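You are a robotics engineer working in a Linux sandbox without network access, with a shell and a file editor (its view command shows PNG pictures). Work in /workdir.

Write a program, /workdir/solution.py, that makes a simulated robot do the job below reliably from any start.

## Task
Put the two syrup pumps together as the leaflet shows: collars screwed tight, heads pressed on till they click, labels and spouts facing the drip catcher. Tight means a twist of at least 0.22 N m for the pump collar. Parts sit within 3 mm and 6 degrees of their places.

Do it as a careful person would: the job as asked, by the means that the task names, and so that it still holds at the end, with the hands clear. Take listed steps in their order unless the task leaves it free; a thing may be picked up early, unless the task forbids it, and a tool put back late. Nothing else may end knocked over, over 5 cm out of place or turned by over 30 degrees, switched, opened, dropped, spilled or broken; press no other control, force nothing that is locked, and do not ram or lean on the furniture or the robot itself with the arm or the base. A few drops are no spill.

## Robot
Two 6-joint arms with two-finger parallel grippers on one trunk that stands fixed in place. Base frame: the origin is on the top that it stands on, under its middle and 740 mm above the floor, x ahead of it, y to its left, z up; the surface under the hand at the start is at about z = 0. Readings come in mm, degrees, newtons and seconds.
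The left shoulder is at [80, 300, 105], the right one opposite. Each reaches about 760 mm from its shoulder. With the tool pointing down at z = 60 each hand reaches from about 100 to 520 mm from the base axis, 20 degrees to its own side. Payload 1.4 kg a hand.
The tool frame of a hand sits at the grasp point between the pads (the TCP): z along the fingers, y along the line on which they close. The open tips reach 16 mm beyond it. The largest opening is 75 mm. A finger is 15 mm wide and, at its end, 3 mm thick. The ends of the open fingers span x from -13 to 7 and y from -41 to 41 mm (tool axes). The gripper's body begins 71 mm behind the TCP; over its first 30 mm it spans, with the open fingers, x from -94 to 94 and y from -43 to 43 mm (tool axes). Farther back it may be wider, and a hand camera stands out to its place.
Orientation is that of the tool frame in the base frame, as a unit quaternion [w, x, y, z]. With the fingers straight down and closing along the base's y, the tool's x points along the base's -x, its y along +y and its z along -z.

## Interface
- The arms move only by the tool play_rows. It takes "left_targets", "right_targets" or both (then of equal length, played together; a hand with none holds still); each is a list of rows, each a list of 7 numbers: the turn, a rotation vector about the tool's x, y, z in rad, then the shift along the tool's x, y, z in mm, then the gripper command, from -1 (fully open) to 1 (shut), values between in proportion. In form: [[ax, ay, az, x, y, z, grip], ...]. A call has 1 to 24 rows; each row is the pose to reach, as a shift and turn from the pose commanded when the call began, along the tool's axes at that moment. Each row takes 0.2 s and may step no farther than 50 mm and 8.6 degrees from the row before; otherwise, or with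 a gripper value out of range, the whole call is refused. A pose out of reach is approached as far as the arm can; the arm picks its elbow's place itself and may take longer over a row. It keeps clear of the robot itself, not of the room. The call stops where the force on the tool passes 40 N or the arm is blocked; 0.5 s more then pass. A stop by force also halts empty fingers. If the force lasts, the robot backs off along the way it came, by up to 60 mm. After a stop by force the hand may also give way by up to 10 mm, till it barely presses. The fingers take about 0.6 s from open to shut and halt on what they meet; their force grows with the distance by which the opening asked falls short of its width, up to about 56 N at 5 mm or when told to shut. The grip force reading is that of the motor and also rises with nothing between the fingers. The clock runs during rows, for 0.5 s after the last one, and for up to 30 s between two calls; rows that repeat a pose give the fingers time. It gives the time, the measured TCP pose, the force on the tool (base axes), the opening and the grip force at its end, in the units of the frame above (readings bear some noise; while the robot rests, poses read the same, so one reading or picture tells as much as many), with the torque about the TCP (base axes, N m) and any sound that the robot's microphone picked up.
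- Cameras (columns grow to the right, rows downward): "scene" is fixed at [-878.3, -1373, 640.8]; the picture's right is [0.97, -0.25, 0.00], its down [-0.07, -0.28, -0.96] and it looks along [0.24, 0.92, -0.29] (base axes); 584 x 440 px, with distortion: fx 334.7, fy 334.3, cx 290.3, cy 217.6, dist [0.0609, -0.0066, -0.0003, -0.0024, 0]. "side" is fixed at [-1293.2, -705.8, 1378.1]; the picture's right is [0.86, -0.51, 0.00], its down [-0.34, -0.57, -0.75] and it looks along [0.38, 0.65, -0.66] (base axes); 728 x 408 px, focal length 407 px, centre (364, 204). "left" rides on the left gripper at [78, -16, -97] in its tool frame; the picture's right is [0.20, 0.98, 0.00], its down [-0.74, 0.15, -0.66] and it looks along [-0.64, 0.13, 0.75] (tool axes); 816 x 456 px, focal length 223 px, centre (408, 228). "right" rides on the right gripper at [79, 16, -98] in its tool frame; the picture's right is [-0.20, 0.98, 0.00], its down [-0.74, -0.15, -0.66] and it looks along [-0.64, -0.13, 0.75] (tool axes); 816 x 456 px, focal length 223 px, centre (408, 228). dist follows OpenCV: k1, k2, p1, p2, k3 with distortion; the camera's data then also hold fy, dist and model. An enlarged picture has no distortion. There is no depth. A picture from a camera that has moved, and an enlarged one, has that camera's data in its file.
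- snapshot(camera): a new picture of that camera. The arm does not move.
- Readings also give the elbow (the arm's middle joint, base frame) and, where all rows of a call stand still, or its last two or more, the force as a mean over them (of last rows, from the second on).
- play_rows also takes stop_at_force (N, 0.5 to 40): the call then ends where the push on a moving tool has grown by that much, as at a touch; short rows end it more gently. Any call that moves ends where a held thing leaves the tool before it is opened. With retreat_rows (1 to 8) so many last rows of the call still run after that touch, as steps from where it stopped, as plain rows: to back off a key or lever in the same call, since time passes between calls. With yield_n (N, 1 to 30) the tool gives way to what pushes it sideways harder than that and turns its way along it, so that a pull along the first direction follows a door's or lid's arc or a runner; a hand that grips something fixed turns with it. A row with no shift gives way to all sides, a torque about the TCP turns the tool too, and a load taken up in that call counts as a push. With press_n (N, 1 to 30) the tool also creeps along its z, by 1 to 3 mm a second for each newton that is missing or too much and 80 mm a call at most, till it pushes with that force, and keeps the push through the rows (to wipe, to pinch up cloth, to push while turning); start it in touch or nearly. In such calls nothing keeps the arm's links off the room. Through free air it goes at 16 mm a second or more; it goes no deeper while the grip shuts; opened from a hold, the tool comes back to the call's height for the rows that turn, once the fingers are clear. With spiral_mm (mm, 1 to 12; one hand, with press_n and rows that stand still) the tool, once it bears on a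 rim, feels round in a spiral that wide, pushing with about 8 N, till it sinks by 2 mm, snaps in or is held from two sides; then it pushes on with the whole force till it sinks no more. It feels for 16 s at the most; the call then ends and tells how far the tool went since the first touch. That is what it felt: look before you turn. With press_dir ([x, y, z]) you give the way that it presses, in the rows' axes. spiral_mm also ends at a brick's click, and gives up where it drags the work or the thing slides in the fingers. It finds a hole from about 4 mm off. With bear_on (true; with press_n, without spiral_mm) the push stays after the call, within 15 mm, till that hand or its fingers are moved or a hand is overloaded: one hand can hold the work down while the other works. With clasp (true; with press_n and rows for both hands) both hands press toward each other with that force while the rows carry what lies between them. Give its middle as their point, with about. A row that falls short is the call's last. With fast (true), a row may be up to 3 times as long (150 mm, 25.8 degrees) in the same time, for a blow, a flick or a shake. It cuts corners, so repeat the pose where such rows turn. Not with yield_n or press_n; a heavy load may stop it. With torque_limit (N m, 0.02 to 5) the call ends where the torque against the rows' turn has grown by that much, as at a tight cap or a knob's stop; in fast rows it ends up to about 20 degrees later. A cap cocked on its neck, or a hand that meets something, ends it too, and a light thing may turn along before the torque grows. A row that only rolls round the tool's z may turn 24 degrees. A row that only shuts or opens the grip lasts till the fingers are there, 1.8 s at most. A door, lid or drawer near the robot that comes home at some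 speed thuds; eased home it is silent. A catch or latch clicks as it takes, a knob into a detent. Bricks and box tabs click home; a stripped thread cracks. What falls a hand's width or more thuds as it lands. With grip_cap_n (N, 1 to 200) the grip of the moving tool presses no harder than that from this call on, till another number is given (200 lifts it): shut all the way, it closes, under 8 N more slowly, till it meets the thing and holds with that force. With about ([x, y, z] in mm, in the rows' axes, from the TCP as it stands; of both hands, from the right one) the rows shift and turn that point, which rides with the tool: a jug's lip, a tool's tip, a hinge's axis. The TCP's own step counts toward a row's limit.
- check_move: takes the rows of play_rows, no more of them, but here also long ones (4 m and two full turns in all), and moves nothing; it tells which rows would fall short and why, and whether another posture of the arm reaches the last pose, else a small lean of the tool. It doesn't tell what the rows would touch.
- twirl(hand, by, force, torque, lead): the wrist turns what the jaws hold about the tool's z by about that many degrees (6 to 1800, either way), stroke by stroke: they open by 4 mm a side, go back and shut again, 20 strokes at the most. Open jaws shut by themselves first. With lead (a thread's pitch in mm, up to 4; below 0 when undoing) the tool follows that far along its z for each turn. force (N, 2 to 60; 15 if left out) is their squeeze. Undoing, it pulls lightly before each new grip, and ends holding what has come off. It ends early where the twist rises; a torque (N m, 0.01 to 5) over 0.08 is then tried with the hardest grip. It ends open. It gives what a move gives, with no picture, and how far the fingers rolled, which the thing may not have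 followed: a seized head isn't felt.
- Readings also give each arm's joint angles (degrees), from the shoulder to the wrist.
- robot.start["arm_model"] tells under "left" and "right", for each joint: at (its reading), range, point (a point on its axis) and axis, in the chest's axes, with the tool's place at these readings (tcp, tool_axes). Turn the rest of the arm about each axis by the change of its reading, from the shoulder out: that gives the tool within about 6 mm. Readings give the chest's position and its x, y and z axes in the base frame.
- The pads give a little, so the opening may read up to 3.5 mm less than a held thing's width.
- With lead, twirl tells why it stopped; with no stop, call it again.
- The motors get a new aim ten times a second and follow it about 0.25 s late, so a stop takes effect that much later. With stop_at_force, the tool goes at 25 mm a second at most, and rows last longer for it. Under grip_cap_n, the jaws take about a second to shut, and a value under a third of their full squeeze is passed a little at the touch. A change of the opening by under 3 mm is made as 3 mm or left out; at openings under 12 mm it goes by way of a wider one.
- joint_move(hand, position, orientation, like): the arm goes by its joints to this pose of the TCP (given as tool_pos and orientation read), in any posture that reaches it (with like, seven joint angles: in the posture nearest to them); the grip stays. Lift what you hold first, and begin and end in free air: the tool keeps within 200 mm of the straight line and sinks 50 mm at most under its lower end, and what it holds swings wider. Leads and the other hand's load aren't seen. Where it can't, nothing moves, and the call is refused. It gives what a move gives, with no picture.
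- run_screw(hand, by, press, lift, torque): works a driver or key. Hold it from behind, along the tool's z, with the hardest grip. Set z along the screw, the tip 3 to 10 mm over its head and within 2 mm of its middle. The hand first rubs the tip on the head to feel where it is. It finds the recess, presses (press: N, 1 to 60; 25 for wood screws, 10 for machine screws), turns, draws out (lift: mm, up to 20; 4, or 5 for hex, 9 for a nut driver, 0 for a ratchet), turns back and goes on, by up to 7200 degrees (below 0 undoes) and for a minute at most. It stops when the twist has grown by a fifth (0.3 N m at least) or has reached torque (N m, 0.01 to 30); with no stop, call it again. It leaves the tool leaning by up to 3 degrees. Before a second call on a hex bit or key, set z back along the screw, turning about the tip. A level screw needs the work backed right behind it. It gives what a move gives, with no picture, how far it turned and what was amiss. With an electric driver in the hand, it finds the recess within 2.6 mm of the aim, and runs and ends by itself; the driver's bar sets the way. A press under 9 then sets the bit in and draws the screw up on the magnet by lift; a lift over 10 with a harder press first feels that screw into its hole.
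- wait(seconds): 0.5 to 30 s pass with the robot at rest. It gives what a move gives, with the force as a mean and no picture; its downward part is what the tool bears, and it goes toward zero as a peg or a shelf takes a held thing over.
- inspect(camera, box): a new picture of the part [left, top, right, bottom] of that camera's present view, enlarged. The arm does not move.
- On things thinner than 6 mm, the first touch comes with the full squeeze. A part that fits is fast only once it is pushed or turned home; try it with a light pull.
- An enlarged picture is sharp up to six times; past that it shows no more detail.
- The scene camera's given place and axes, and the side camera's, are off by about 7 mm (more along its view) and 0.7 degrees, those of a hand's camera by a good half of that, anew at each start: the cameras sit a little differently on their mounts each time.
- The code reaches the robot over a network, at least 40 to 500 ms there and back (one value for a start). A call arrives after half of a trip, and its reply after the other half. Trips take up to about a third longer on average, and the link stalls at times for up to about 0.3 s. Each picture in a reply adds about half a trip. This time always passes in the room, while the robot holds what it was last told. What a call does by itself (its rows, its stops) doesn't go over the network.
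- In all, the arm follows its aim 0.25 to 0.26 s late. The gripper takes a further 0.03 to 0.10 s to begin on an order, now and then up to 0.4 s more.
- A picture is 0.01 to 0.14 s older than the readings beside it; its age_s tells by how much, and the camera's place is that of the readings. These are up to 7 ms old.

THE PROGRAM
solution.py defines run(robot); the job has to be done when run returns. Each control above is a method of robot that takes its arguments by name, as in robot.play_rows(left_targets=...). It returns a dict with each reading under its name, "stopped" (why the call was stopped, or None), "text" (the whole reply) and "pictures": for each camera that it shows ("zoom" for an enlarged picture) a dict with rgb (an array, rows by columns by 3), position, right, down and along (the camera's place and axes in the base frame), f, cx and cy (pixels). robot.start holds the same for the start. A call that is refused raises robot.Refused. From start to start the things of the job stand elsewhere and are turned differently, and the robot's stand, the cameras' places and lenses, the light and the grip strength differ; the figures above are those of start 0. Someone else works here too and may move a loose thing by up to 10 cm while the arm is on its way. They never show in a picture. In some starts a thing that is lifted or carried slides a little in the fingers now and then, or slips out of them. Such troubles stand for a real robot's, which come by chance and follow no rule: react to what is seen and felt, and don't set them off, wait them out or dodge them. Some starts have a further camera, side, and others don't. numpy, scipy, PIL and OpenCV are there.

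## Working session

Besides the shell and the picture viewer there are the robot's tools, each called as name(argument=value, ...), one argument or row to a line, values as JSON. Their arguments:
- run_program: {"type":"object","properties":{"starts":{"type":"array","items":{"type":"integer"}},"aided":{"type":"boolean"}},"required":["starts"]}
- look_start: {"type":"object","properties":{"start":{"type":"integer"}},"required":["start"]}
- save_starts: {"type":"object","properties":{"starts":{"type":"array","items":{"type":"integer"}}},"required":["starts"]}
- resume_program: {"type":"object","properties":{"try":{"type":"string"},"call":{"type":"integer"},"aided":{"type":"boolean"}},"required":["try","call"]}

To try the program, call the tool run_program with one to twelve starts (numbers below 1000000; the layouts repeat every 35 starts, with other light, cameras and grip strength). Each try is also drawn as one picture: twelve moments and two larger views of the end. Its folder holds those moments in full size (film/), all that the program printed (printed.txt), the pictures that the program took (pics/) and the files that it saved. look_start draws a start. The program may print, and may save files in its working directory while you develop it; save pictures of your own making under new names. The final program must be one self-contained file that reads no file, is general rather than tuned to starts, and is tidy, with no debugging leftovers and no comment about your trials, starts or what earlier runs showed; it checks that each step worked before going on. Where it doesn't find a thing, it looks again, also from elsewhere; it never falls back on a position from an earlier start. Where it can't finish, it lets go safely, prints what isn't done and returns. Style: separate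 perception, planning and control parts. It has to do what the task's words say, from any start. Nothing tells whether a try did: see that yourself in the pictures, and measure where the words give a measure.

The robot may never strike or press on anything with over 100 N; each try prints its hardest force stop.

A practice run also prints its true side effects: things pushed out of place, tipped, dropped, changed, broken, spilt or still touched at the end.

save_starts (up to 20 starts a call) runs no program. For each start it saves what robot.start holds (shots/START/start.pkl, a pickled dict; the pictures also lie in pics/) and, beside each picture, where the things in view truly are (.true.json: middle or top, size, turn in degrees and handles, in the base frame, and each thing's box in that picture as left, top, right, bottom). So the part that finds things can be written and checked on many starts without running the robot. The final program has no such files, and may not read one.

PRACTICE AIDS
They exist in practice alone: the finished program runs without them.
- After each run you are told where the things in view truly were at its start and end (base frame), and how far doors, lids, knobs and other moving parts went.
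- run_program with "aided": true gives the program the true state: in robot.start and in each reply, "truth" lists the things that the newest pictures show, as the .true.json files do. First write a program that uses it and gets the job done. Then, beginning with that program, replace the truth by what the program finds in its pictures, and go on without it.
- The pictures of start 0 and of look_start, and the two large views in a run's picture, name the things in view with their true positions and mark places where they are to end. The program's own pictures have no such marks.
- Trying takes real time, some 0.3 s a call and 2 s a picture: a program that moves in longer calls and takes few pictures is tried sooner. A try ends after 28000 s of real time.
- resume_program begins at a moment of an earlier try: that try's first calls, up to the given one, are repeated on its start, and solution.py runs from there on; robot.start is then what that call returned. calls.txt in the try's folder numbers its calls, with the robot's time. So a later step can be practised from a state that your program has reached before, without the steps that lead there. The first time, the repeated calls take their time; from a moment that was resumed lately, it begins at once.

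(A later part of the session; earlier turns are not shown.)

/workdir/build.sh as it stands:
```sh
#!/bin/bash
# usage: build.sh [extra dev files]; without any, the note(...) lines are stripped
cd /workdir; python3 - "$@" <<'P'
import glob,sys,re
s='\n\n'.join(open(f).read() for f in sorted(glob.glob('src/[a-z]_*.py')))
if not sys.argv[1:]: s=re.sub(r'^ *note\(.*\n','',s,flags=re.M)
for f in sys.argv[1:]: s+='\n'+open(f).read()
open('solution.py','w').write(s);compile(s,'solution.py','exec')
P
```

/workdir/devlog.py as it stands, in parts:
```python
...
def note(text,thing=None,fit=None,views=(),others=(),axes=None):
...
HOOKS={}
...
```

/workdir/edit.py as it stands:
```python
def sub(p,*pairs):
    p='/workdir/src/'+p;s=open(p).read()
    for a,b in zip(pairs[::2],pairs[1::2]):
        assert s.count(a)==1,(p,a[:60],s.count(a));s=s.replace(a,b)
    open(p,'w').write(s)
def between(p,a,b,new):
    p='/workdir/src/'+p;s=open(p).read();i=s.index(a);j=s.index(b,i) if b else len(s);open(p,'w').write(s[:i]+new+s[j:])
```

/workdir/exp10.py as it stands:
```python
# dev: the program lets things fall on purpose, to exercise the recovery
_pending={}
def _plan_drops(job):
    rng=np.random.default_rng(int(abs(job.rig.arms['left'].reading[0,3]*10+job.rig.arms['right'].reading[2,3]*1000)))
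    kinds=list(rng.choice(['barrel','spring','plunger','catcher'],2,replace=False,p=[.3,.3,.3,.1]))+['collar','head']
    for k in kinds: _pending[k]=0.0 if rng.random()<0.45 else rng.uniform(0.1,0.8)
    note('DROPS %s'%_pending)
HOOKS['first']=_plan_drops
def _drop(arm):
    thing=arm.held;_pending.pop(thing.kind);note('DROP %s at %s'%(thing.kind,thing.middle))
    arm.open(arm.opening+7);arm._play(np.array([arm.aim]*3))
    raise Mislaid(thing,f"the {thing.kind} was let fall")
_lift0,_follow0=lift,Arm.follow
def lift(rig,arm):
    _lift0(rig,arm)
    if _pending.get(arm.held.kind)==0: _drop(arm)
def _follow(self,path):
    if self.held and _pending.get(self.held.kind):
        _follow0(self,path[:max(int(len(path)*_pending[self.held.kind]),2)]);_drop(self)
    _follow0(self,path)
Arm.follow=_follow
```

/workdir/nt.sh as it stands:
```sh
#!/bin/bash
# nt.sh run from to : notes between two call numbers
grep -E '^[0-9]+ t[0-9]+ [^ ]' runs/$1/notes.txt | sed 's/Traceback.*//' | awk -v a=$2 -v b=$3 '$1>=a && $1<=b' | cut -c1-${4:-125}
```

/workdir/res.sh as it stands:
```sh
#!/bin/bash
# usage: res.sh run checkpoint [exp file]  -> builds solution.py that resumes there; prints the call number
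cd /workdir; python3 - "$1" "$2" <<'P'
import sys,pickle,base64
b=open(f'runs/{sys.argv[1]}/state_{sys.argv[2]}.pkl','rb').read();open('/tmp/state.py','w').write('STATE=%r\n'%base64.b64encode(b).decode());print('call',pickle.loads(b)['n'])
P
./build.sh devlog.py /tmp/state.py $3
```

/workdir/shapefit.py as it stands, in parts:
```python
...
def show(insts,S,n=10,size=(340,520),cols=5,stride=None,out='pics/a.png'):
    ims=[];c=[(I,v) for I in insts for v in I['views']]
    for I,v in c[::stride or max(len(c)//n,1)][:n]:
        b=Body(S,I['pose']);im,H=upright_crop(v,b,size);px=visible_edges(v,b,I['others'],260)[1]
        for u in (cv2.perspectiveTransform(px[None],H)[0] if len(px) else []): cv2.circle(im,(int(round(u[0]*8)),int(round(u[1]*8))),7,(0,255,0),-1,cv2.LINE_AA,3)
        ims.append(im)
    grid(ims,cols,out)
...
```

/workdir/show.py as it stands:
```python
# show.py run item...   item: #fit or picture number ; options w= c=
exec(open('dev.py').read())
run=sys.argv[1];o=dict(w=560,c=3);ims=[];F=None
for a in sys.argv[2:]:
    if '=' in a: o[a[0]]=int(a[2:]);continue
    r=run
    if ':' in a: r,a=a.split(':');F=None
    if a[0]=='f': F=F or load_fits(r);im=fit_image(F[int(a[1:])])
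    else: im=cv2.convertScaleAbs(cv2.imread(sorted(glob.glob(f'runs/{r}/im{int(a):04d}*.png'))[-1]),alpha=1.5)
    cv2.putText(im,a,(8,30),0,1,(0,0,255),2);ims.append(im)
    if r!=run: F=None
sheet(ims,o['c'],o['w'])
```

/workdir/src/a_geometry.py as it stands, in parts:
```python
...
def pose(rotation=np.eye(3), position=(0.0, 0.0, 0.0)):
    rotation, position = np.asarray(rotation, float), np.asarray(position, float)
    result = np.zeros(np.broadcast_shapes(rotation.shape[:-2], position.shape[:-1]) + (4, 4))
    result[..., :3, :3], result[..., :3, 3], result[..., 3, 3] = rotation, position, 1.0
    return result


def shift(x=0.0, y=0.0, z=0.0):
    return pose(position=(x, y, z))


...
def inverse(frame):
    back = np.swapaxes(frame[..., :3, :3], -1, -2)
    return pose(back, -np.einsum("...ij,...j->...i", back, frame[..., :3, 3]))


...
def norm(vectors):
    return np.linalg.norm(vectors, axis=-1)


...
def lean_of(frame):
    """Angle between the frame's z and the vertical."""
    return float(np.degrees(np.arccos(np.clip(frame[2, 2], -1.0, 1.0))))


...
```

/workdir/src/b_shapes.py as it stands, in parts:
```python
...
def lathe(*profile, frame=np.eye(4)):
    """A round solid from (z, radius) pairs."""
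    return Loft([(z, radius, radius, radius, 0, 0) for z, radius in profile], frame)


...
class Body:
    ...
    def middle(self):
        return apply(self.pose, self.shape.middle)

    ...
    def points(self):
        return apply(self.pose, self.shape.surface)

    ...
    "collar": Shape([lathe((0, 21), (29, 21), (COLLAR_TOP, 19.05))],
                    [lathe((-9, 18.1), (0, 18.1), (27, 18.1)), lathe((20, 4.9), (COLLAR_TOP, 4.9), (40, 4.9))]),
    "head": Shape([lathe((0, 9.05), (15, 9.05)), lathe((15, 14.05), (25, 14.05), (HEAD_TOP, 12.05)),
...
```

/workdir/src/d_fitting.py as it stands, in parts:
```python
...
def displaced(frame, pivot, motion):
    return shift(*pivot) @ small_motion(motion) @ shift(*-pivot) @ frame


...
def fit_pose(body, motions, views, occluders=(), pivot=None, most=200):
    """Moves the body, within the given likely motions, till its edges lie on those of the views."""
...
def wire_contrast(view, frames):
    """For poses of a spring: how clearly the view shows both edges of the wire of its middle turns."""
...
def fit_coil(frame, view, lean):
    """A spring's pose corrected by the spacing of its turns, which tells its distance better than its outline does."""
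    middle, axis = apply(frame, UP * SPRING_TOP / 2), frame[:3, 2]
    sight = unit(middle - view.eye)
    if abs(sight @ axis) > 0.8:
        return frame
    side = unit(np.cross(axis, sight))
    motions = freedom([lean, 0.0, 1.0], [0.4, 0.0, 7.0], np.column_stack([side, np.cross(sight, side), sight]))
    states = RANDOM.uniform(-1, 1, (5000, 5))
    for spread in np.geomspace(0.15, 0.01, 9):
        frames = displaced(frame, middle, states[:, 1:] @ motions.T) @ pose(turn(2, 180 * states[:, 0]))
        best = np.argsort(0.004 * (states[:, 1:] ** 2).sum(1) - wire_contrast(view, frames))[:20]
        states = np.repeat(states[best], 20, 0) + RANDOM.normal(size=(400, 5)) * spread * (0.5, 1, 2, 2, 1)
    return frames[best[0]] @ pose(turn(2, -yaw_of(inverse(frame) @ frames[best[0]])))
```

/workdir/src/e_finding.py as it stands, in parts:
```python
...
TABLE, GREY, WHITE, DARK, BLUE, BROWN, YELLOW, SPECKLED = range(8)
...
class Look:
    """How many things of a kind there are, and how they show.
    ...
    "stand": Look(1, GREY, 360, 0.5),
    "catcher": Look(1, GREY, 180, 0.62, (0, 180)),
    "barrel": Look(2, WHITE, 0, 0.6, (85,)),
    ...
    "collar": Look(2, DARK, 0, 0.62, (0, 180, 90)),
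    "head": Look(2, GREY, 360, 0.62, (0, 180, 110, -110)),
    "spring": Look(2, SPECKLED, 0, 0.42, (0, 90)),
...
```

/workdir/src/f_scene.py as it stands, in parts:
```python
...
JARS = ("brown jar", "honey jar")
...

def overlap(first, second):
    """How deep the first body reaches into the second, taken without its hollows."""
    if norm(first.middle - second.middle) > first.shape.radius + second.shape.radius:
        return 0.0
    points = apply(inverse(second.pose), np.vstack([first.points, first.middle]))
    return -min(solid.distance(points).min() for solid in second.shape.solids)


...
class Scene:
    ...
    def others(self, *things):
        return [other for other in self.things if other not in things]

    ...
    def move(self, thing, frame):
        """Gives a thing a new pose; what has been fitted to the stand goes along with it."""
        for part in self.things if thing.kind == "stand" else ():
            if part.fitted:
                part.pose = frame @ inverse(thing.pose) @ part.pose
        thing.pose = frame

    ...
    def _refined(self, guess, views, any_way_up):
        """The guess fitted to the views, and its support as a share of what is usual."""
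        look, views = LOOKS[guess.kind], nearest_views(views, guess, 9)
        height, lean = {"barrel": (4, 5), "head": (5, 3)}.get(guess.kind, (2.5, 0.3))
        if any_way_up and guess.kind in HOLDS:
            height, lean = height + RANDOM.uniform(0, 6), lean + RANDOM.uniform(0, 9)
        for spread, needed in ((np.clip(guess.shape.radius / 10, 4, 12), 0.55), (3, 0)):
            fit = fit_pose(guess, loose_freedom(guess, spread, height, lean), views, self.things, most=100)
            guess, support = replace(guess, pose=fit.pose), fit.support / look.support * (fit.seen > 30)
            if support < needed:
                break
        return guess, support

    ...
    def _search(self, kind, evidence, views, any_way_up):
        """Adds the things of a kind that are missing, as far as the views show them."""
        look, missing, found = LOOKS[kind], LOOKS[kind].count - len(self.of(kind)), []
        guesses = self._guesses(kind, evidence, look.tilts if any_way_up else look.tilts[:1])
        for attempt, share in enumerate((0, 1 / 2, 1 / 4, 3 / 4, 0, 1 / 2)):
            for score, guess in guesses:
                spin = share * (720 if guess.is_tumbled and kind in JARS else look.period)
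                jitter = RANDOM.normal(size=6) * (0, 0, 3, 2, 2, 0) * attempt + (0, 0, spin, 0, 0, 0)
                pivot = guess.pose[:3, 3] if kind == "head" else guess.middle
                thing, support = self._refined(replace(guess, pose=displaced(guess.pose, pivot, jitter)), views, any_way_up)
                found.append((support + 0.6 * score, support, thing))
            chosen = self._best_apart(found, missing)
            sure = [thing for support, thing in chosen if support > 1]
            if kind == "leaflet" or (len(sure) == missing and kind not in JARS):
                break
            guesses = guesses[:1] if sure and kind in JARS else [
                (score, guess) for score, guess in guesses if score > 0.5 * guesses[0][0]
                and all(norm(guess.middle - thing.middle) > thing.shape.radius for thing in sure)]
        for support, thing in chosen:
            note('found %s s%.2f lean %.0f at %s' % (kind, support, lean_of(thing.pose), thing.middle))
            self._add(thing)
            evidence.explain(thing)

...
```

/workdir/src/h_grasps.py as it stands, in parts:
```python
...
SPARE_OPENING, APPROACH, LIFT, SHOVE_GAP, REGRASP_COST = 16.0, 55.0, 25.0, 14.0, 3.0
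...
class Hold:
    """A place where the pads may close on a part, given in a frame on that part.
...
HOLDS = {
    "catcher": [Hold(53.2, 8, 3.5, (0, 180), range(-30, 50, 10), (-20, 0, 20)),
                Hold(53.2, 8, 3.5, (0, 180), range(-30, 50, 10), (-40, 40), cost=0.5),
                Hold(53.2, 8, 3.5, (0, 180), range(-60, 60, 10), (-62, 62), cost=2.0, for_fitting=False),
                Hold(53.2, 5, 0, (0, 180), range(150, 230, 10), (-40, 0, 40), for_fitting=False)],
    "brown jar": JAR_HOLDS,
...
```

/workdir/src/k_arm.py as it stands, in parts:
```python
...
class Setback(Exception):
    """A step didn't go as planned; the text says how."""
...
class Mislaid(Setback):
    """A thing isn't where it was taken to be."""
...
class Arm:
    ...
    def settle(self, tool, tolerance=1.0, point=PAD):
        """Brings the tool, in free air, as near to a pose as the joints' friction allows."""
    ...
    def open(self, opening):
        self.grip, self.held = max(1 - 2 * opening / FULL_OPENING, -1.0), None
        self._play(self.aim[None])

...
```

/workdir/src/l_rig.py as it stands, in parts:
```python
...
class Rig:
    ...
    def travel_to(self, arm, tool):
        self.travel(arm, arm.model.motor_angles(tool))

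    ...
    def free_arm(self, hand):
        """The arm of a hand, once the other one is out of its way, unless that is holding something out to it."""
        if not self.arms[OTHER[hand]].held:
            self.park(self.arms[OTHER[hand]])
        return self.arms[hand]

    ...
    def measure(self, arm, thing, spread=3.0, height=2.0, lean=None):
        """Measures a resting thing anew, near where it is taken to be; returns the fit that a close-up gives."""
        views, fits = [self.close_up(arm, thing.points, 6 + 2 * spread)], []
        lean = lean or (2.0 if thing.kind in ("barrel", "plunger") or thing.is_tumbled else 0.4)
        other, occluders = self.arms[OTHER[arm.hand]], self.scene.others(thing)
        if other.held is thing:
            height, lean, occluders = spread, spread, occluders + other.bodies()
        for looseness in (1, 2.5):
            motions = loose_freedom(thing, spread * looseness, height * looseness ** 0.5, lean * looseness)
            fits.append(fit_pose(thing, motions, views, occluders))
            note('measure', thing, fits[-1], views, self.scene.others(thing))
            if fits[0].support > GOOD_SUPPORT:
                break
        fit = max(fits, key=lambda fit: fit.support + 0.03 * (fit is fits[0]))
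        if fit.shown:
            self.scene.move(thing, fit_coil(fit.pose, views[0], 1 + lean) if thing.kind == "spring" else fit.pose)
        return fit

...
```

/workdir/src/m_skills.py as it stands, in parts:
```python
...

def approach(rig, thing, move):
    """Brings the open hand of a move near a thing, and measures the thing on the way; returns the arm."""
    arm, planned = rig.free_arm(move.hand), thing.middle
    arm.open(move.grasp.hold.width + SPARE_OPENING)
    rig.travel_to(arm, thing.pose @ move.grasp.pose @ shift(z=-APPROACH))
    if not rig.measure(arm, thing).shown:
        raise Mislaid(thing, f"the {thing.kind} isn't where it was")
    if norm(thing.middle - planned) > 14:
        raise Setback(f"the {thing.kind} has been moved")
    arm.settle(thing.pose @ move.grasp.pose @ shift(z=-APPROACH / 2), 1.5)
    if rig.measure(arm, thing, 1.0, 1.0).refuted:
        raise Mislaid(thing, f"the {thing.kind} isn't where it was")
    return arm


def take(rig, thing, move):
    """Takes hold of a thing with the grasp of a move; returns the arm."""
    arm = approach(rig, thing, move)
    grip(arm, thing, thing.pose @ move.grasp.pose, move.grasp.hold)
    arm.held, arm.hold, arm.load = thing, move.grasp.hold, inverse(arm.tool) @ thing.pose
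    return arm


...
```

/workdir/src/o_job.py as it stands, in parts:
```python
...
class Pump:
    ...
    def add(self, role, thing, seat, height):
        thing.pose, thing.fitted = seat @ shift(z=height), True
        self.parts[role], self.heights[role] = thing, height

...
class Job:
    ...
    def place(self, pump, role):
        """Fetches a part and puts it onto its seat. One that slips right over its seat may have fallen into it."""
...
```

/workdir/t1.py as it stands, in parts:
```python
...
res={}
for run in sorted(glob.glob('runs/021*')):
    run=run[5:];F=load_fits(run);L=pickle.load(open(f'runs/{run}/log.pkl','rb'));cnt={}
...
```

```bash
cd /workdir && export OMP_NUM_THREADS=1 && for s in 70 71 72 73 74 54 49; do echo == $s; ./nt.sh 021_start$s 60 9999 | grep -e DROP -e "found " -e "final False" -e blocked -e push -e "isn't" -e "didn't" -e "doubted \[." | grep -v "doubted \[\]" | cut -d' ' -f1,3- | cut -c1-62 | paste -sd'|' | sed 's/  */ /g'; done
```

```text
== 70
105 move brown jar left tilt 20 final False|232 move barrel left tilt 80 final False|244 DROP barrel at [146.8 164.5 34.3]|259 found barrel s1.17 lean 84 at [146.7 167.6 11.4]|259 move barrel right tilt 80 final False|539 DROP plunger at [256.2 257.1 81.6]|556 found plunger s1.04 lean 95 at [139.6 82.7 10.2]|674 DROP collar at [125.1 32.5 40. ]|688 found collar s0.94 lean 1 at [125.1 35.7 16.3]|1130 DROP head at [283.3 158.8 86.5]|1145 found head s0.91 lean 1 at [235.7 182.7 14.2]|1204 move head right tilt 0 final False
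== 71
66 found catcher s1.35 lean 177 at [283.9 -81.1 8.8]|66 move catcher left tilt 170 final False|80 DROP catcher at [282.1 -79. 22.1]|93 found catcher s1.34 lean 1 at [281.7 -76.4 8.9]|160 move brown jar right tilt 40 final False|257 move honey jar right tilt 20 final False|342 move barrel left tilt 125 final False|535 DROP spring at [ 432.5 -154.9 192.5]|549 found spring s1.55 lean 97 at [ 334.6 -145.6 6.3]|549 move spring left tilt 130 final False|773 DROP collar at [ 363. -312.1 34.1]|786 found collar s1.17 lean 0 at [ 365. -310.6 16.8]|789 SETBACK the collar isn't where it wase 2956, in g|797 found collar s1.21 lean 1 at [ 369.8 -214.6 16. ]|1015 move collar left tilt 0 final False|1328 DROP head at [395. 111.1 27.6]|1343 found head s1.15 lean 13 at [393.5 106.8 11. ]|1399 move head left tilt 10 final False
== 72
96 found stand s1.23 lean 0 at [364.6 -29.8 24.8]|299 DROP barrel at [263.5 212.2 39.9]|310 found barrel s1.19 lean 88 at [263.6 219.3 13.3]|379 move barrel right tilt 90 final False|571 DROP plunger at [328.5 180.6 93.9]|587 found plunger s1.24 lean 96 at [432.9 282.1 5.1]|587 move plunger left tilt 80 final False|731 DROP collar at [ 609.3 -173. 36.7]|748 found collar s1.00 lean 1 at [ 614.2 -165.7 16. ]|1193 DROP head at [238.8 45. 25.6]|1208 found head s0.92 lean 4 at [242.2 39.5 14.3]|1266 move head right tilt 10 final False
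== 73
240 DROP barrel at [401.1 243.1 34.7]|251 found barrel s1.25 lean 85 at [401.3 243.5 10.3]|506 DROP plunger at [307.7 202.7 65. ]|521 found plunger s1.15 lean 1 at [307.6 202.2 45. ]|641 DROP collar at [437.3 121.5 34.7]|656 found collar s1.10 lean 0 at [440.3 119.9 13.4]|1109 DROP head at [ 194.2 -249.6 34.4]|1124 found head s1.09 lean 1 at [ 194. -250.7 13.4]|1124 move head right tilt 10 final False|1205 move head left tilt 20 final False
== 74
106 move brown jar left tilt 30 final False|197 move honey jar left tilt 30 final False|306 found barrel s1.22 lean 85 at [162.8 512.3 11.9]|317 DROP barrel at [299. 520.4 72.5]|328 found barrel s1.26 lean 81 at [307.8 520. 13.3]|328 move barrel left tilt 110 final False|357 move barrel left tilt 120 final False|393 move barrel left tilt 90 final False|674 DROP plunger at [414. 521.9 204.9]|688 found plunger s1.33 lean 94 at [474. 587.7 5.9]|688 move plunger left tilt 110 final False|837 blocked plunger [ 0.1 -0.2 -0. 0.4 -1. 146.5]|866 blocked plunger [ 0.2 -0.4 -0.1 0.8 -0.5 146.1]|925 DROP collar at [387.2 486.1 275.7]|938 found collar s0.94 lean 90 at [503.7 605.2 18.5]|938 move collar left tilt 120 final False|1450 DROP head at [429. 514.3 239.9]|1464 found head s1.07 lean 25 at [400.1 646.3 14.8]|1464 move head left tilt 40 final False|1550 move head left tilt 0 final False
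== 54
97 move brown jar right tilt 70 final False|244 move barrel right tilt 130 final False|261 DROP barrel at [597.5 -58.1 25.4]|273 found barrel s1.08 lean 87 at [599.6 -56.7 12.2]|273 move barrel right tilt 120 final False|471 DROP spring at [411.5 280.9 36.7]|484 found spring s1.50 lean 4 at [411.8 282.4 14.6]|674 DROP collar at [283.7 62.2 36.3]|687 found collar s1.10 lean 0 at [283.8 60.2 17.5]|1141 DROP head at [326.2 156.9 71.9]|1157 found head s1.02 lean 91 at [345.6 228.4 9.1]|1157 move head left tilt 104 final False|1185 SETBACK the head didn't stay where it was putFile "soluti|1196 found head s1.13 lean 91 at [470.4 474.8 10.8]|1196 move head left tilt 10 final False|1273 move head left tilt 89 final False
== 49
100 move brown jar right tilt 70 final False|284 DROP barrel at [353.2 375.2 167.7]|295 found barrel s1.28 lean 80 at [340.3 416.1 15.1]|295 move barrel left tilt 110 final False|562 DROP plunger at [295.2 351.5 68.7]|575 found plunger s1.23 lean 0 at [294.5 351.6 47.2]|692 DROP collar at [430.2 412.2 35.5]|703 found collar s1.20 lean 0 at [427.3 410.8 17.3]|1165 move head left tilt 0 final False|1180 DROP head at [170.7 79.8 37.3]|1193 found head s1.21 lean 1 at [171.4 80.1 13.9]|1193 move head left tilt 0 final False|1266 blocked head [ -0.1 -0.7 -0. 2. -1.3 188. ]
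```

```bash
cd /workdir && export OMP_NUM_THREADS=1 && python3 - <<'P'
from edit import *
sub('d_fitting.py','''    """A spring's pose corrected by the spacing of its turns, which tells its distance better than its outline does."""
''','''    """A spring's pose corrected by the spacing of its turns, which tells its distance, and how clearly they show."""
''','''        return frame
''','''        return frame, 0.0
''','''        best = np.argsort(0.004 * (states[:, 1:] ** 2).sum(1) - wire_contrast(view, frames))[:20]
''','''        scores = wire_contrast(view, frames) - 0.004 * (states[:, 1:] ** 2).sum(1)
        best = np.argsort(-scores)[:20]
''','''frames[best[0]])))
''','''frames[best[0]]))), scores.max()
''')
sub('f_scene.py','''def overlap(first, second):
''','''def overturned(thing):
    """The thing turned upside down in its place."""
    return replace(thing, pose=thing.pose @ displaced(shift(), thing.shape.middle, np.array([180.0, 0, 0, 0, 0, 0])))


def likeliest(thing, fits, view, lean):
    """The fit to believe, of a first one and some bolder ones. A spring's are refined and judged by its turns."""
    scores = np.array([fit.support for fit in fits])
    if thing.kind == "spring":
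        poses, contrasts = zip(*(fit_coil(fit.pose, view, lean) for fit in fits))
        fits, scores = [replace(fit, pose=frame) for fit, frame in zip(fits, poses)], scores / 2 + 3 * np.array(contrasts)
    scores[0] += 0.03
    return fits[np.argmax(scores + [9 * fit.shown for fit in fits])]


def overlap(first, second):
''','''        if any_way_up and guess.kind in HOLDS:
''','''        if any_way_up and guess.kind in HOLDS and guess.kind != "spring":
''','''        for support, thing in chosen:
            note('found %s s%.2f lean %.0f at %s' % (kind, support, lean_of(thing.pose), thing.middle))
''','''        for _, thing in chosen:
            note('found %s s%.2f lean %.0f at %s' % (kind, _, lean_of(thing.pose), thing.middle))
''')
sub('l_rig.py','''        fit = max(fits, key=lambda fit: fit.support + 0.03 * (fit is fits[0]))
        if fit.shown:
            self.scene.move(thing, fit_coil(fit.pose, views[0], 1 + lean) if thing.kind == "spring" else fit.pose)
''','''        if thing.kind == "collar" and not thing.fitted:
            fits.append(fit_pose(overturned(thing), motions, views, occluders))
            note('overturned', thing, fits[-1], views, self.scene.others(thing))
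        fit = likeliest(thing, fits, views[0], 1 + lean)
        if fit.shown:
            self.scene.move(thing, fit.pose)
''','''        fit = max(fits, key=lambda fit: fit.support + 0.03 * (fit is fits[0]))
        if fit.shown:
            thing.pose = fit_coil(fit.pose, views[0], 5.0) if thing.kind == "spring" else fit.pose
            arm.load = inverse(arm.tool) @ thing.pose''','''        fit = likeliest(thing, fits, views[0], 5.0)
        if fit.shown:
            thing.pose, arm.load = fit.pose, inverse(arm.tool) @ fit.pose''')
between('m_skills.py','def approach(','def take(','''def approach(rig, thing, move):
    """Brings the open hand of a move near a thing, and measures the thing on the way; returns the arm."""
    arm, planned = rig.free_arm(move.hand), replace(thing)
    arm.open(move.grasp.hold.width + SPARE_OPENING)
    rig.travel_to(arm, thing.pose @ move.grasp.pose @ shift(z=-APPROACH))
    require_at(thing, planned, rig.measure(arm, thing).shown)
    arm.settle(thing.pose @ move.grasp.pose @ shift(z=-APPROACH / 2), 1.5)
    require_at(thing, planned, not rig.measure(arm, thing, 1.0, 1.0).refuted)
    return arm


''')
sub('m_skills.py','''def approach(''','''def require_at(thing, planned, seen):
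    """Gives up a grasp unless the thing was seen, and about as it lay when the grasp was planned."""
    if not seen:
        raise Mislaid(thing, f"the {thing.kind} isn't where it was")
    if norm(thing.middle - planned.middle) > 14 or thing.pose[:3, 2] @ planned.pose[:3, 2] < 0:
        raise Setback(f"the {thing.kind} lies otherwise than planned for")


def approach(''')
sub('e_finding.py','''Look(1, GREY, 180, 0.62, (0, 180))''','''Look(1, GREY, 180, 0.62)''','(0, 180, 110, -110)','(0, 180, 92, -92)')
sub('h_grasps.py','''cost=2.0, for_fitting=False),
                Hold(53.2, 5, 0, (0, 180), range(150, 230, 10), (-40, 0, 40), for_fitting=False)],''','''cost=2.0, for_fitting=False)],''')
P
./nt.sh 021_start72 0 100 | cut -c1-100; ./nt.sh 021_start54 1157 1300 | grep -v -e "jar s" -e "collar s" -e "plunger s"| cut -c1-115; python3 tr.py 021_start54 head 1157-1300 | awk 'NR%8==1' | head -14
```

```text
0 t0 DROPS {np.str_('barrel'): 0.0, np.str_('plunger'): 0.18930174842543152, 'collar': 0.0, 'head': 
0 t0 STEP 0 look over the table
40 t93 found leaflet s1.53 lean 0 at [582.6 157.4 138. ]
40 t93 found leaflet s1.16 lean 0 at [579.  311.5 137.1]
40 t93 found brown jar s1.88 lean 0 at [391.9 131.5  71.8]
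40 t93 found honey jar s1.97 lean 0 at [ 489.2 -177.8   72.5]
40 t93 found drainer s1.28 lean 0 at [ 249.9 -300.4   27.4]
40 t93 found drainer s1.30 lean 0 at [304.4 227.4  26.7]
40 t93 found catcher s1.22 lean 0 at [ 95.7 -50.2  11.3]
40 t93 found barrel s1.13 lean 88 at [ 192.6 -225.1   15.4]
40 t93 found barrel s1.06 lean 89 at [261.6 211.8  14.9]
40 t93 found plunger s1.21 lean 0 at [ 247.  -272.2   45.9]
40 t93 found plunger s1.00 lean 0 at [303.9 200.2  45.4]
40 t93 found collar s1.32 lean 0 at [ 612.3 -170.8   16.8]
40 t93 found collar s1.20 lean 0 at [418.5 326.6  15.7]
40 t93 found head s1.24 lean 1 at [ 409.7 -320.3   14.3]
40 t93 found head s1.18 lean 1 at [255.2  30.6  13.6]
40 t93 found spring s1.42 lean 0 at [199.6  98.7  14.8]
40 t93 found spring s1.33 lean 0 at [ 324.5 -200.1   16.3]
40 t93 label brown jar [0.  1.  2.2 3. ] [0. 1. 0. 0.]
40 t93 label honey jar [0.  3.6 3.5 1.9] [0.  2.7 0.  0. ]
40 t93 survey missing ['stand']
40 t93 CHECKPOINT 0
40 t93 STEP 1 put the drip catcher in its tray
96 t253 doubted []
96 t253 found stand s1.23 lean 0 at [364.6 -29.8  24.8]
96 t253 searched everywhere: missing []
96 t253 catcher at 6.0 -237.9 top 15.8 yaw -179.6
96 t253 move catcher left tilt 10 final True
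100 t277 #0 measure catcher s0.80 n236 d[0.2 0.1 0.1 2.3 0.7 1.9] at [ 98.  -49.6   1.9]
1157 t1998 doubted []
1157 t1998 found head s1.02 lean 91 at [345.6 228.4   9.1]
1157 t1998 searched around [326.2 156.9]: missing []
1157 t1998 STEP 14 fit the head of the brown jar
1157 t1998 move head left tilt 104 final False
1160 t2032 #158 measure head s0.67 n209 d[-0.4 -0.1  0.1 -0.4 -0.6  1.4] at [326.6 210.4  14.8]
1163 t2036 #159 measure head s0.68 n188 d[-0.2 -0.4  0.2 -0.4 -0.1  0.3] at [326.3 210.2  15. ]
1165 t2041 gripped 6.0 of 7.1 miss 1.1
1167 t2043 #160 held head s0.81 n152 d[ 0.1  0.3  1.7 -0.5 -0.4  0.3] at [324.3 211.3  35. ]
1169 t2048 #161 held head s0.80 n155 d[0.  0.2 0.4 0.2 0.4 0.1] at [450.9 493.4  46.1]
1181 t2066 #162 measure head s0.28 n210 d[ 0.8  0.8  5.  -0.3  0.1 -1.8] at [448.2 494.5  19.8]
1181 t2066 #163 measure head s0.29 n201 d[ 2.4  0.7 -1.3 11.4  6.2  1.4] at [462.4 501.8  23.6]
1183 t2070 #164 measure head s0.26 n202 d[ 1.6  0.4  7.5  3.1  1.7 -0.8] at [450.7 495.5  21. ]
1183 t2070 #165 measure head s0.41 n212 d[-2.7  4.1 -4.   9.3  2.2 -2.6] at [461.7 498.7  18.1]
1185 t2073 #166 measure head s0.24 n204 d[-0.4 -0.3  1.5  0.4 -1.  -1.3] at [450.2 494.3  19.6]
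1185 t2073 #167 measure head s0.28 n215 d[-1.7  0.6  2.8  2.   0.1  0.9] at [451.4 495.2  21.4]
1185 t2073 SETBACK the head didn't stay where it was putFile "solution.py", line 2956, in g
1196 t2093 doubted []
1196 t2093 found head s1.13 lean 91 at [470.4 474.8  10.8]
1196 t2093 searched around [461.7 472.7]: missing []
1196 t2093 STEP 14 fit the head of the brown jar
1196 t2093 move head left tilt 10 final False
1199 t2106 #168 measure head s0.82 n175 d[ 0.  -0.   0.2  0.8 -1.3  0.2] at [193.1 207.2   0.6]
1202 t2110 #169 measure head s0.84 n179 d[-0.  -0.   0.1  0.   0.4  0.3] at [193.1 207.5   0.9]
1204 t2115 gripped 26.8 of 28.0 miss 1.2
1206 t2117 #170 held head s0.76 n161 d[ 0.1 -0.1 -0.2 -0.   0.8 -0.5] at [192.2 206.8  23.2]
1208 t2122 #171 held head s0.76 n161 d[-0.3  0.  -0.1  0.2 -0.1  0.3] at [139.8 488.6  26. ]
1219 t2139 #172 measure head s0.80 n176 d[ 0.  -0.  -0.2 -0.   0.4  0.6] at [138.  490.3   0.7]
1219 t2139 move head left tilt 40 final True
1222 t2144 #173 measure head s0.86 n185 d[ 0.1 -0.   0.   0.3  0.3  1. ] at [138.3 490.6   1.6]
1225 t2148 #174 measure head s0.85 n184 d[ 0.1 -0.   0.  -0.5  0.7 -0.2] at [137.8 491.4   1.5]
1227 t2152 gripped 26.8 of 28.0 miss 2.1
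1229 t2154 #175 held head s0.83 n162 d[ 0.3 -0.1  0.6  0.  -0.5 -0.1] at [139.1 488.8  25.6]
1232 t2162 #176 held head s0.78 n162 d[-0.  -0.1  0.1  0.4 -0.1 -0.1] at [446.  152.5 210.2]
1241 t2172 #180 held head s0.78 n162 d[ 0.1  0.  -0.  -0.1  0.1 -0.1] at [448.7 149.5 209.4]
1250 t2184 over head [ -0.1   0.1  -0.2  -0.4   0.1 195.3]
1268 t2213 SOUND heard: snap
1269 t2218 in head [  0.1  -0.3   0.   -0.   -0.1 178.3]
1273 t2223 #184 measure head s0.86 n186 d[-0.1 -0.6 -0.  -0.7 -0.5  0.5] at [446.8 150.1 185.6]
1273 t2223 rests head [-0.1 -0.6 -0.  -0.  -0.4  1.1]
1273 t2223 CHECKPOINT 14
1273 t2223 STEP 15 fit the head of the honey jar
1273 t2223 move head left tilt 89 final False
1276 t2234 #185 measure head s0.73 n178 d[-1.3  0.7  0.3 -0.1 -0.7 -1. ] at [462.1 498.2  14. ]
1282 t2243 #186 measure head s0.74 n172 d[-0.2 -0.1  0.1  0.2  0.5  0.2] at [462.2 498.8  14.2]
1290 t2256 gripped 6.0 of 7.1 miss 2.4
1292 t2259 #187 held head s0.82 n131 d[ 0.4 -0.4  2.  -0.6 -0.5 -0.3] at [462.4 498.2  34.8]
1295 t2267 #188 held head s0.84 n135 d[ 0.2  0.   0.6 -0.1 -0.3  0.3] at [242.   63.3 170.3]
1299 t2276 #189 measure head s0.88 n150 d[-0.5 -0.   0.2  0.7 -1.8 -0.5] at [242.6  61.4 169.7]
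1157 pump head [192.0, 187.0, 14.0] yaw 25.0 tilt 0
1173 pump head [454.0, 472.0, 23.0] yaw -124.0 tilt 110
1210 pump head [114.0, 475.0, 22.0] yaw -48.0 tilt 0
1236 pump head [415.0, 151.0, 222.0] yaw -94.0 tilt 0
1253 pump head [416.0, 153.0, 211.0] yaw -94.0 tilt 0
1263 pump head [417.0, 151.0, 203.0] yaw -94.0 tilt 0
1291 pump head [460.0, 473.0, 30.0] yaw -37.0 tilt 89
```

```bash
cd /workdir && export OMP_NUM_THREADS=1 && cat > exp11.py <<'P'
def _fresh(job):
    for a in job.rig.arms.values(): a.aim=a.reading;a.lead=np.zeros(6);a.grip=max(1-2*a.opening/75,-1)
HOOKS['first']=_fresh
LAST=13
P
./res.sh 021_start75 9 exp11.py
```

```text
call 902
```

resume_program(
  try="021_start75",
  call=918,
  aided=true,
)

```text
start 75: the program ran to its end; ended at 2140 s after 558 calls; force stops 0; side effects: none; picture: runs/022_start75/film.png
truly, at the start (base frame, mm): syrup stand middle [371.0, 226.0, 24.0], turned 3.0 degrees; drip catcher middle [140.0, 137.0, 9.0], turned -159.0 degrees; brown sugar jar middle [152.0, 406.0, 67.0], turned -76.0 degrees; pump barrel middle [233.0, 306.0, 11.0], turned -7.0 degrees; pump spring middle [185.0, 595.0, 15.0], turned 162.0 degrees; pump plunger middle [295.0, 402.0, 46.0], turned -90.0 degrees; honey jar middle [431.0, -92.0, 67.0], turned -11.0 degrees; pump barrel middle [514.0, 30.0, 11.0], turned 88.0 degrees; pump spring middle [355.0, -31.0, 15.0], turned -150.0 degrees; pump plunger middle [295.0, -42.0, 46.0], turned -90.0 degrees; pump collar middle [452.0, 468.0, 16.0], turned 87.0 degrees; pump head middle [162.0, 256.0, 14.0], turned -1.0 degrees; pump collar middle [638.0, 10.0, 16.0], turned 83.0 degrees; pump head middle [144.0, -72.0, 14.0], turned 41.0 degrees; rice box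 cover middle [413.0, -350.0, 18.0], turned -90.0 degrees; long divider middle [281.0, -350.0, 24.0], turned -90.0 degrees
truly, at the end (base frame, mm): syrup stand middle [371.0, 226.0, 24.0], turned 3.0 degrees; drip catcher middle [372.0, 195.0, 17.0], turned 3.0 degrees; brown sugar jar middle [323.0, 254.0, 75.0], turned 1.0 degrees; pump barrel middle [323.0, 254.0, 90.0], turned 49.0 degrees; pump plunger middle [324.0, 254.0, 159.0], turned -60.0 degrees; honey jar middle [415.0, 258.0, 75.0], turned 1.0 degrees; pump barrel middle [415.0, 257.0, 90.0], turned 151.0 degrees; pump collar middle [415.0, 258.0, 146.0], turned 7.0 degrees; pump head middle [162.0, 256.0, 14.0], turned -1.0 degrees; pump collar middle [323.0, 254.0, 146.0], turned -157.0 degrees; pump head middle [144.0, -72.0, 14.0], turned 41.0 degrees; leaflet middle [606.0, 291.0, 133.0], turned -92.0 degrees; parts drainer middle [295.0, 429.0, 24.0], turned -90.0 degrees; parts drainer middle [295.0, -70.0, 24.0], turned -90.0 degrees; short divider middle [245.0, -350.0, 24.0], turned -90.0 degrees; short divider middle [209.0, -350.0, 24.0], turned -90.0 degrees
Setback: the collar isn't where it was.
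Setback: the collar lies otherwise than planned for.
Setback: the collar lies otherwise than planned for.
Setback: the collar lies otherwise than planned for.
Both pumps are assembled.
```

```bash
cd /workdir && export OMP_NUM_THREADS=1 && ./nt.sh 022_start75 0 1300 | grep -v -e "jar s" -e "barrel s" -e "plunger s" -e STEP | awk '/CHECKPOINT 10/{exit} {print}' | cut -c1-112
```

```text
902 t1359 move collar left tilt 30 final True
905 t1364 #0 measure collar s0.13 n186 d[-0.  -0.  -0.   3.1 -0.4  3.9] at [447.5 465.1   4. ]
905 t1364 #1 measure collar s0.13 n187 d[ 0.2 -0.1  0.   5.  -4.   2.9] at [449.4 461.6   3. ]
905 t1364 #2 overturned collar s0.11 n201 d[180.    0.    0.6   8.3  -4.9   0.8] at [452.6 460.6  31.9]
905 t1364 SETBACK the collar isn't where it was   ~~~~~~~~~~^^^^^^^^^^^^
913 t1376 doubted []
913 t1376 found collar s1.02 lean 1 at [374.7 340.2  17.8]
913 t1376 searched around [444.3 465.5]: missing []
913 t1376 move collar left tilt 40 final True
917 t1386 #3 measure collar s0.54 n182 d[ 0.4  0.4 -0.   0.7 -1.1 -1.5] at [375.4 339.4   0.9]
917 t1386 #4 measure collar s0.56 n180 d[ 0.6  0.9  0.   0.8 -1.1 -1.5] at [375.3 339.5   0.8]
917 t1386 #5 overturned collar s0.73 n206 d[179.1  -0.    0.1   0.3   0.1  -2.3] at [375.1 340.3  31.1]
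917 t1386 SETBACK the collar lies otherwise than planned for^^^^^^
917 t1386 move collar left tilt 160 final False
921 t1401 #6 measure collar s0.50 n198 d[ 0.5  0.5  0.   1.  -0.9 -0. ] at [376.2 339.2  31. ]
921 t1401 #7 measure collar s0.50 n198 d[ 0.5  0.5 -0.   1.  -0.9 -0. ] at [376.2 339.2  31. ]
921 t1401 #8 overturned collar s0.53 n162 d[179.3  -0.    0.2   0.6  -0.7  -0.7] at [375.7 339.4  -0.6]
925 t1405 #9 measure collar s0.49 n222 d[ 0.2 -0.4 -0.  -0.7  1.5 -0.3] at [375.4 340.7  30.7]
925 t1405 #10 measure collar s0.50 n221 d[ 0.3 -0.4 -0.  -0.8  1.6 -0.6] at [375.3 340.8  30.4]
925 t1405 #11 overturned collar s0.56 n194 d[179.4  -0.   -0.4  -0.9   1.9   0.2] at [375.2 341.2   0.3]
925 t1405 SETBACK the collar lies otherwise than planned fore 2832, in place
926 t1408 move collar left tilt 50 final True
929 t1414 #12 measure collar s0.91 n179 d[ 0.1 -0.  -0.  -0.   0.5  0.2] at [627.6   5.7  -0.4]
929 t1414 #13 overturned collar s0.46 n211 d[-180.     0.     0.    -1.9    0.3    0.3] at [625.7   5.6  30.6]
934 t1420 #14 measure collar s0.90 n162 d[-0.   0.   0.  -0.2 -0.2  0.1] at [627.5   5.5  -0.3]
934 t1420 #15 overturned collar s0.60 n202 d[-180.     0.     0.2   -0.7   -0.2    0.1] at [627.    5.5  30.7]
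936 t1424 gripped 40.9 of 42.0 miss 0.6
938 t1426 #16 held collar s0.82 n126 d[-0.1 -1.5  0.   0.7 -0.4 -1.2] at [626.9   5.8  21.6]
941 t1434 #17 held collar s0.82 n142 d[-0.2 -0.2  0.2 -0.3 -0.1 -0.1] at [313.2 250.  213. ]
947 t1437 #21 held collar s0.82 n140 d[ 0.   0.  -0.1 -0.2 -0.3 -0.1] at [312.8 251.8 209. ]
953 t1442 over collar [ -0.1   0.   -0.    0.4  -0.  195.6]
978 t1473 in collar [ -0.   -0.7  -0.2   0.7  -0.2 129.7]
982 t1478 #25 measure collar s0.84 n168 d[-0.1 -0.  -0.   1.7  1.   0.4] at [314.  252.1 137.4]
982 t1478 rests collar [ -0.1  -0.1 -52.5  -0.9   1.6   1.1]
```

```bash
cd /workdir && export OMP_NUM_THREADS=1 && ./nt.sh 022_start75 0 1900 | awk '/STEP 12/{f=1} /in collar/{if(f)exit} f' | grep -v -e "jar s" -e "barrel s" -e "plunger s" -e STEP | cut -d' ' -f1,3-7 | cut -c1-50 | paste -sd'|'; python3 show.py 022_start75 f5 f6 f9 w=520 c=3
```

```text
1186 move collar left tilt 40|1191 #36 measure collar s0.55 n182|1191 #37 measure collar s0.63 n181|1191 #38 overturned collar s0.80 n207|1191 SETBACK the collar lies otherwise|1191 move collar left tilt 140|1194 #39 measure collar s0.77 n208|1194 #40 overturned collar s0.58 n180|1198 #41 measure collar s0.80 n210|1198 #42 overturned collar s0.56 n177|1200 gripped 40.9 of 42.0 miss|1202 #43 held collar s0.84 n162|1205 #44 held collar s0.85 n165|1208 #45 measure collar s0.68 n185|1208 #46 overturned collar s0.40 n213|1211 #47 measure collar s0.67 n153|1211 #48 overturned collar s0.32 n196|1214 gripped 40.9 of 42.0 miss|1217 #49 held collar s0.79 n127|1221 #50 held collar s0.80 n127|1236 #51 measure collar s0.76 n193|1236 #52 overturned collar s0.44 n224|1236 move collar left tilt 30|1241 #53 measure collar s0.90 n187|1241 #54 overturned collar s0.62 n206|1247 #55 measure collar s0.88 n183|1247 #56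 overturned collar s0.59 n202|1252 gripped 40.9 of 42.0 miss|1254 #57 held collar s0.84 n146|1256 #58 held collar s0.88 n146|1263 #62 held collar s0.88 n146|1267 over collar [  0.
```

View /workdir/pics/a.png

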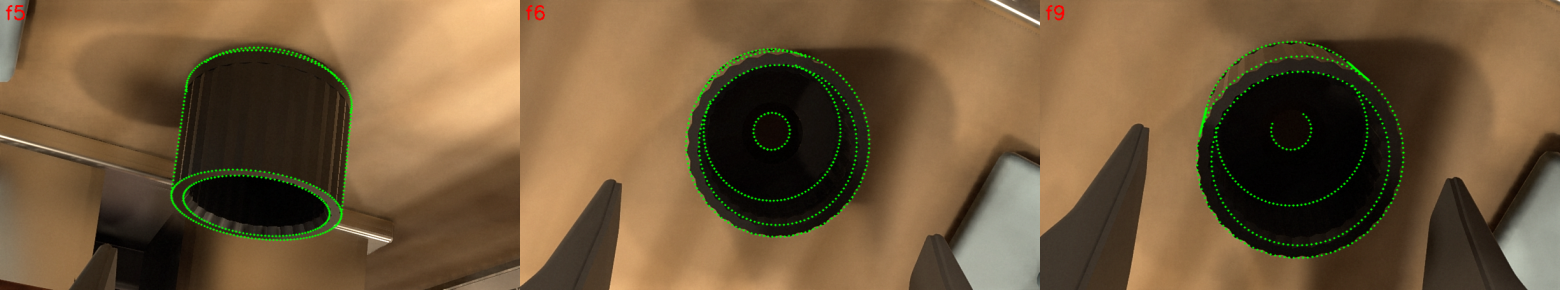

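```bash
cd /workdir && export OMP_NUM_THREADS=1 && python3 - <<'P'
from edit import *
sub('b_shapes.py','lathe((-9, 18.1), (0, 18.1), (27, 18.1)), lathe((20, 4.9),','lathe((-9, 18.1), (0, 18.1), (18, 0.1)), lathe((19, 0.1),')
sub('l_rig.py','''            fits.append(fit_pose(overturned(thing), motions, views, occluders))
            note('overturned', thing, fits[-1], views, self.scene.others(thing))
''','''            rival = fit_pose(overturned(thing), motions, views, occluders)
            fits += [rival] * all(rival.support > fit.support + 0.06 for fit in fits)
            note('overturned', thing, rival, views, self.scene.others(thing))
''')
P
sed -i "s/glob.glob('runs\/021\*')/glob.glob('runs\/021_start7[345]')+glob.glob('runs\/022*')/" t1.py; python3 t1.py
```

```text
('collar', 0, 0) 0.76-0.21 0.85-0.23 0.85-0.24 0.87-0.25 0.87-0.25 0.90-0.26 0.88-0.27 0.83-0.28 0.84-0.28 0.87-0.28 0.90-0.28 0.87-0.30 0.88-0.30 0.90-0.30 0.88-0.30 0.89-0.31 22
('collar', 90, 90) 0.67-0.11 0.66-0.13 2
('collar', 0, 180) 0.55+0.25 0.53+0.24 0.56+0.23 0.57+0.23 0.63+0.22 0.57+0.22 0.61+0.21 0.62+0.20 0.58+0.18 0.64+0.18 0.55+0.17 0.57+0.15 0.56+0.15 0.54+0.14 0.51+0.14 0.61+0.09 18
('collar', 180, 180) 0.57-0.03 0.58-0.08 0.78-0.24 0.81-0.25 4
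```

```bash
cd /workdir && export OMP_NUM_THREADS=1 && python3 - <<'P'
s=open('exp10.py').read()
a=s.index("    kinds=list");b=s.index("    note('DROPS")
s=s[:a]+'''    for k in ('collar','head','spring'): _pending[k]=rng.uniform(0.2,1.0)
    _pending[str(rng.choice(JARS))]=0.0
    _push.add(str(rng.choice(['barrel','collar','head'])))
'''+s[b:]+'''
_push=set();_choose0=choose_move
def choose_move(rig,thing,goal,shunned):
    if thing.kind in _push and thing.points[:,2].min()<3 and thing.middle[2]<17:
        _push.clear();return None
    return _choose0(rig,thing,goal,shunned)
'''
open('exp12.py','w').write(s)
P
./build.sh devlog.py exp12.py
```

```text
(no output)
```

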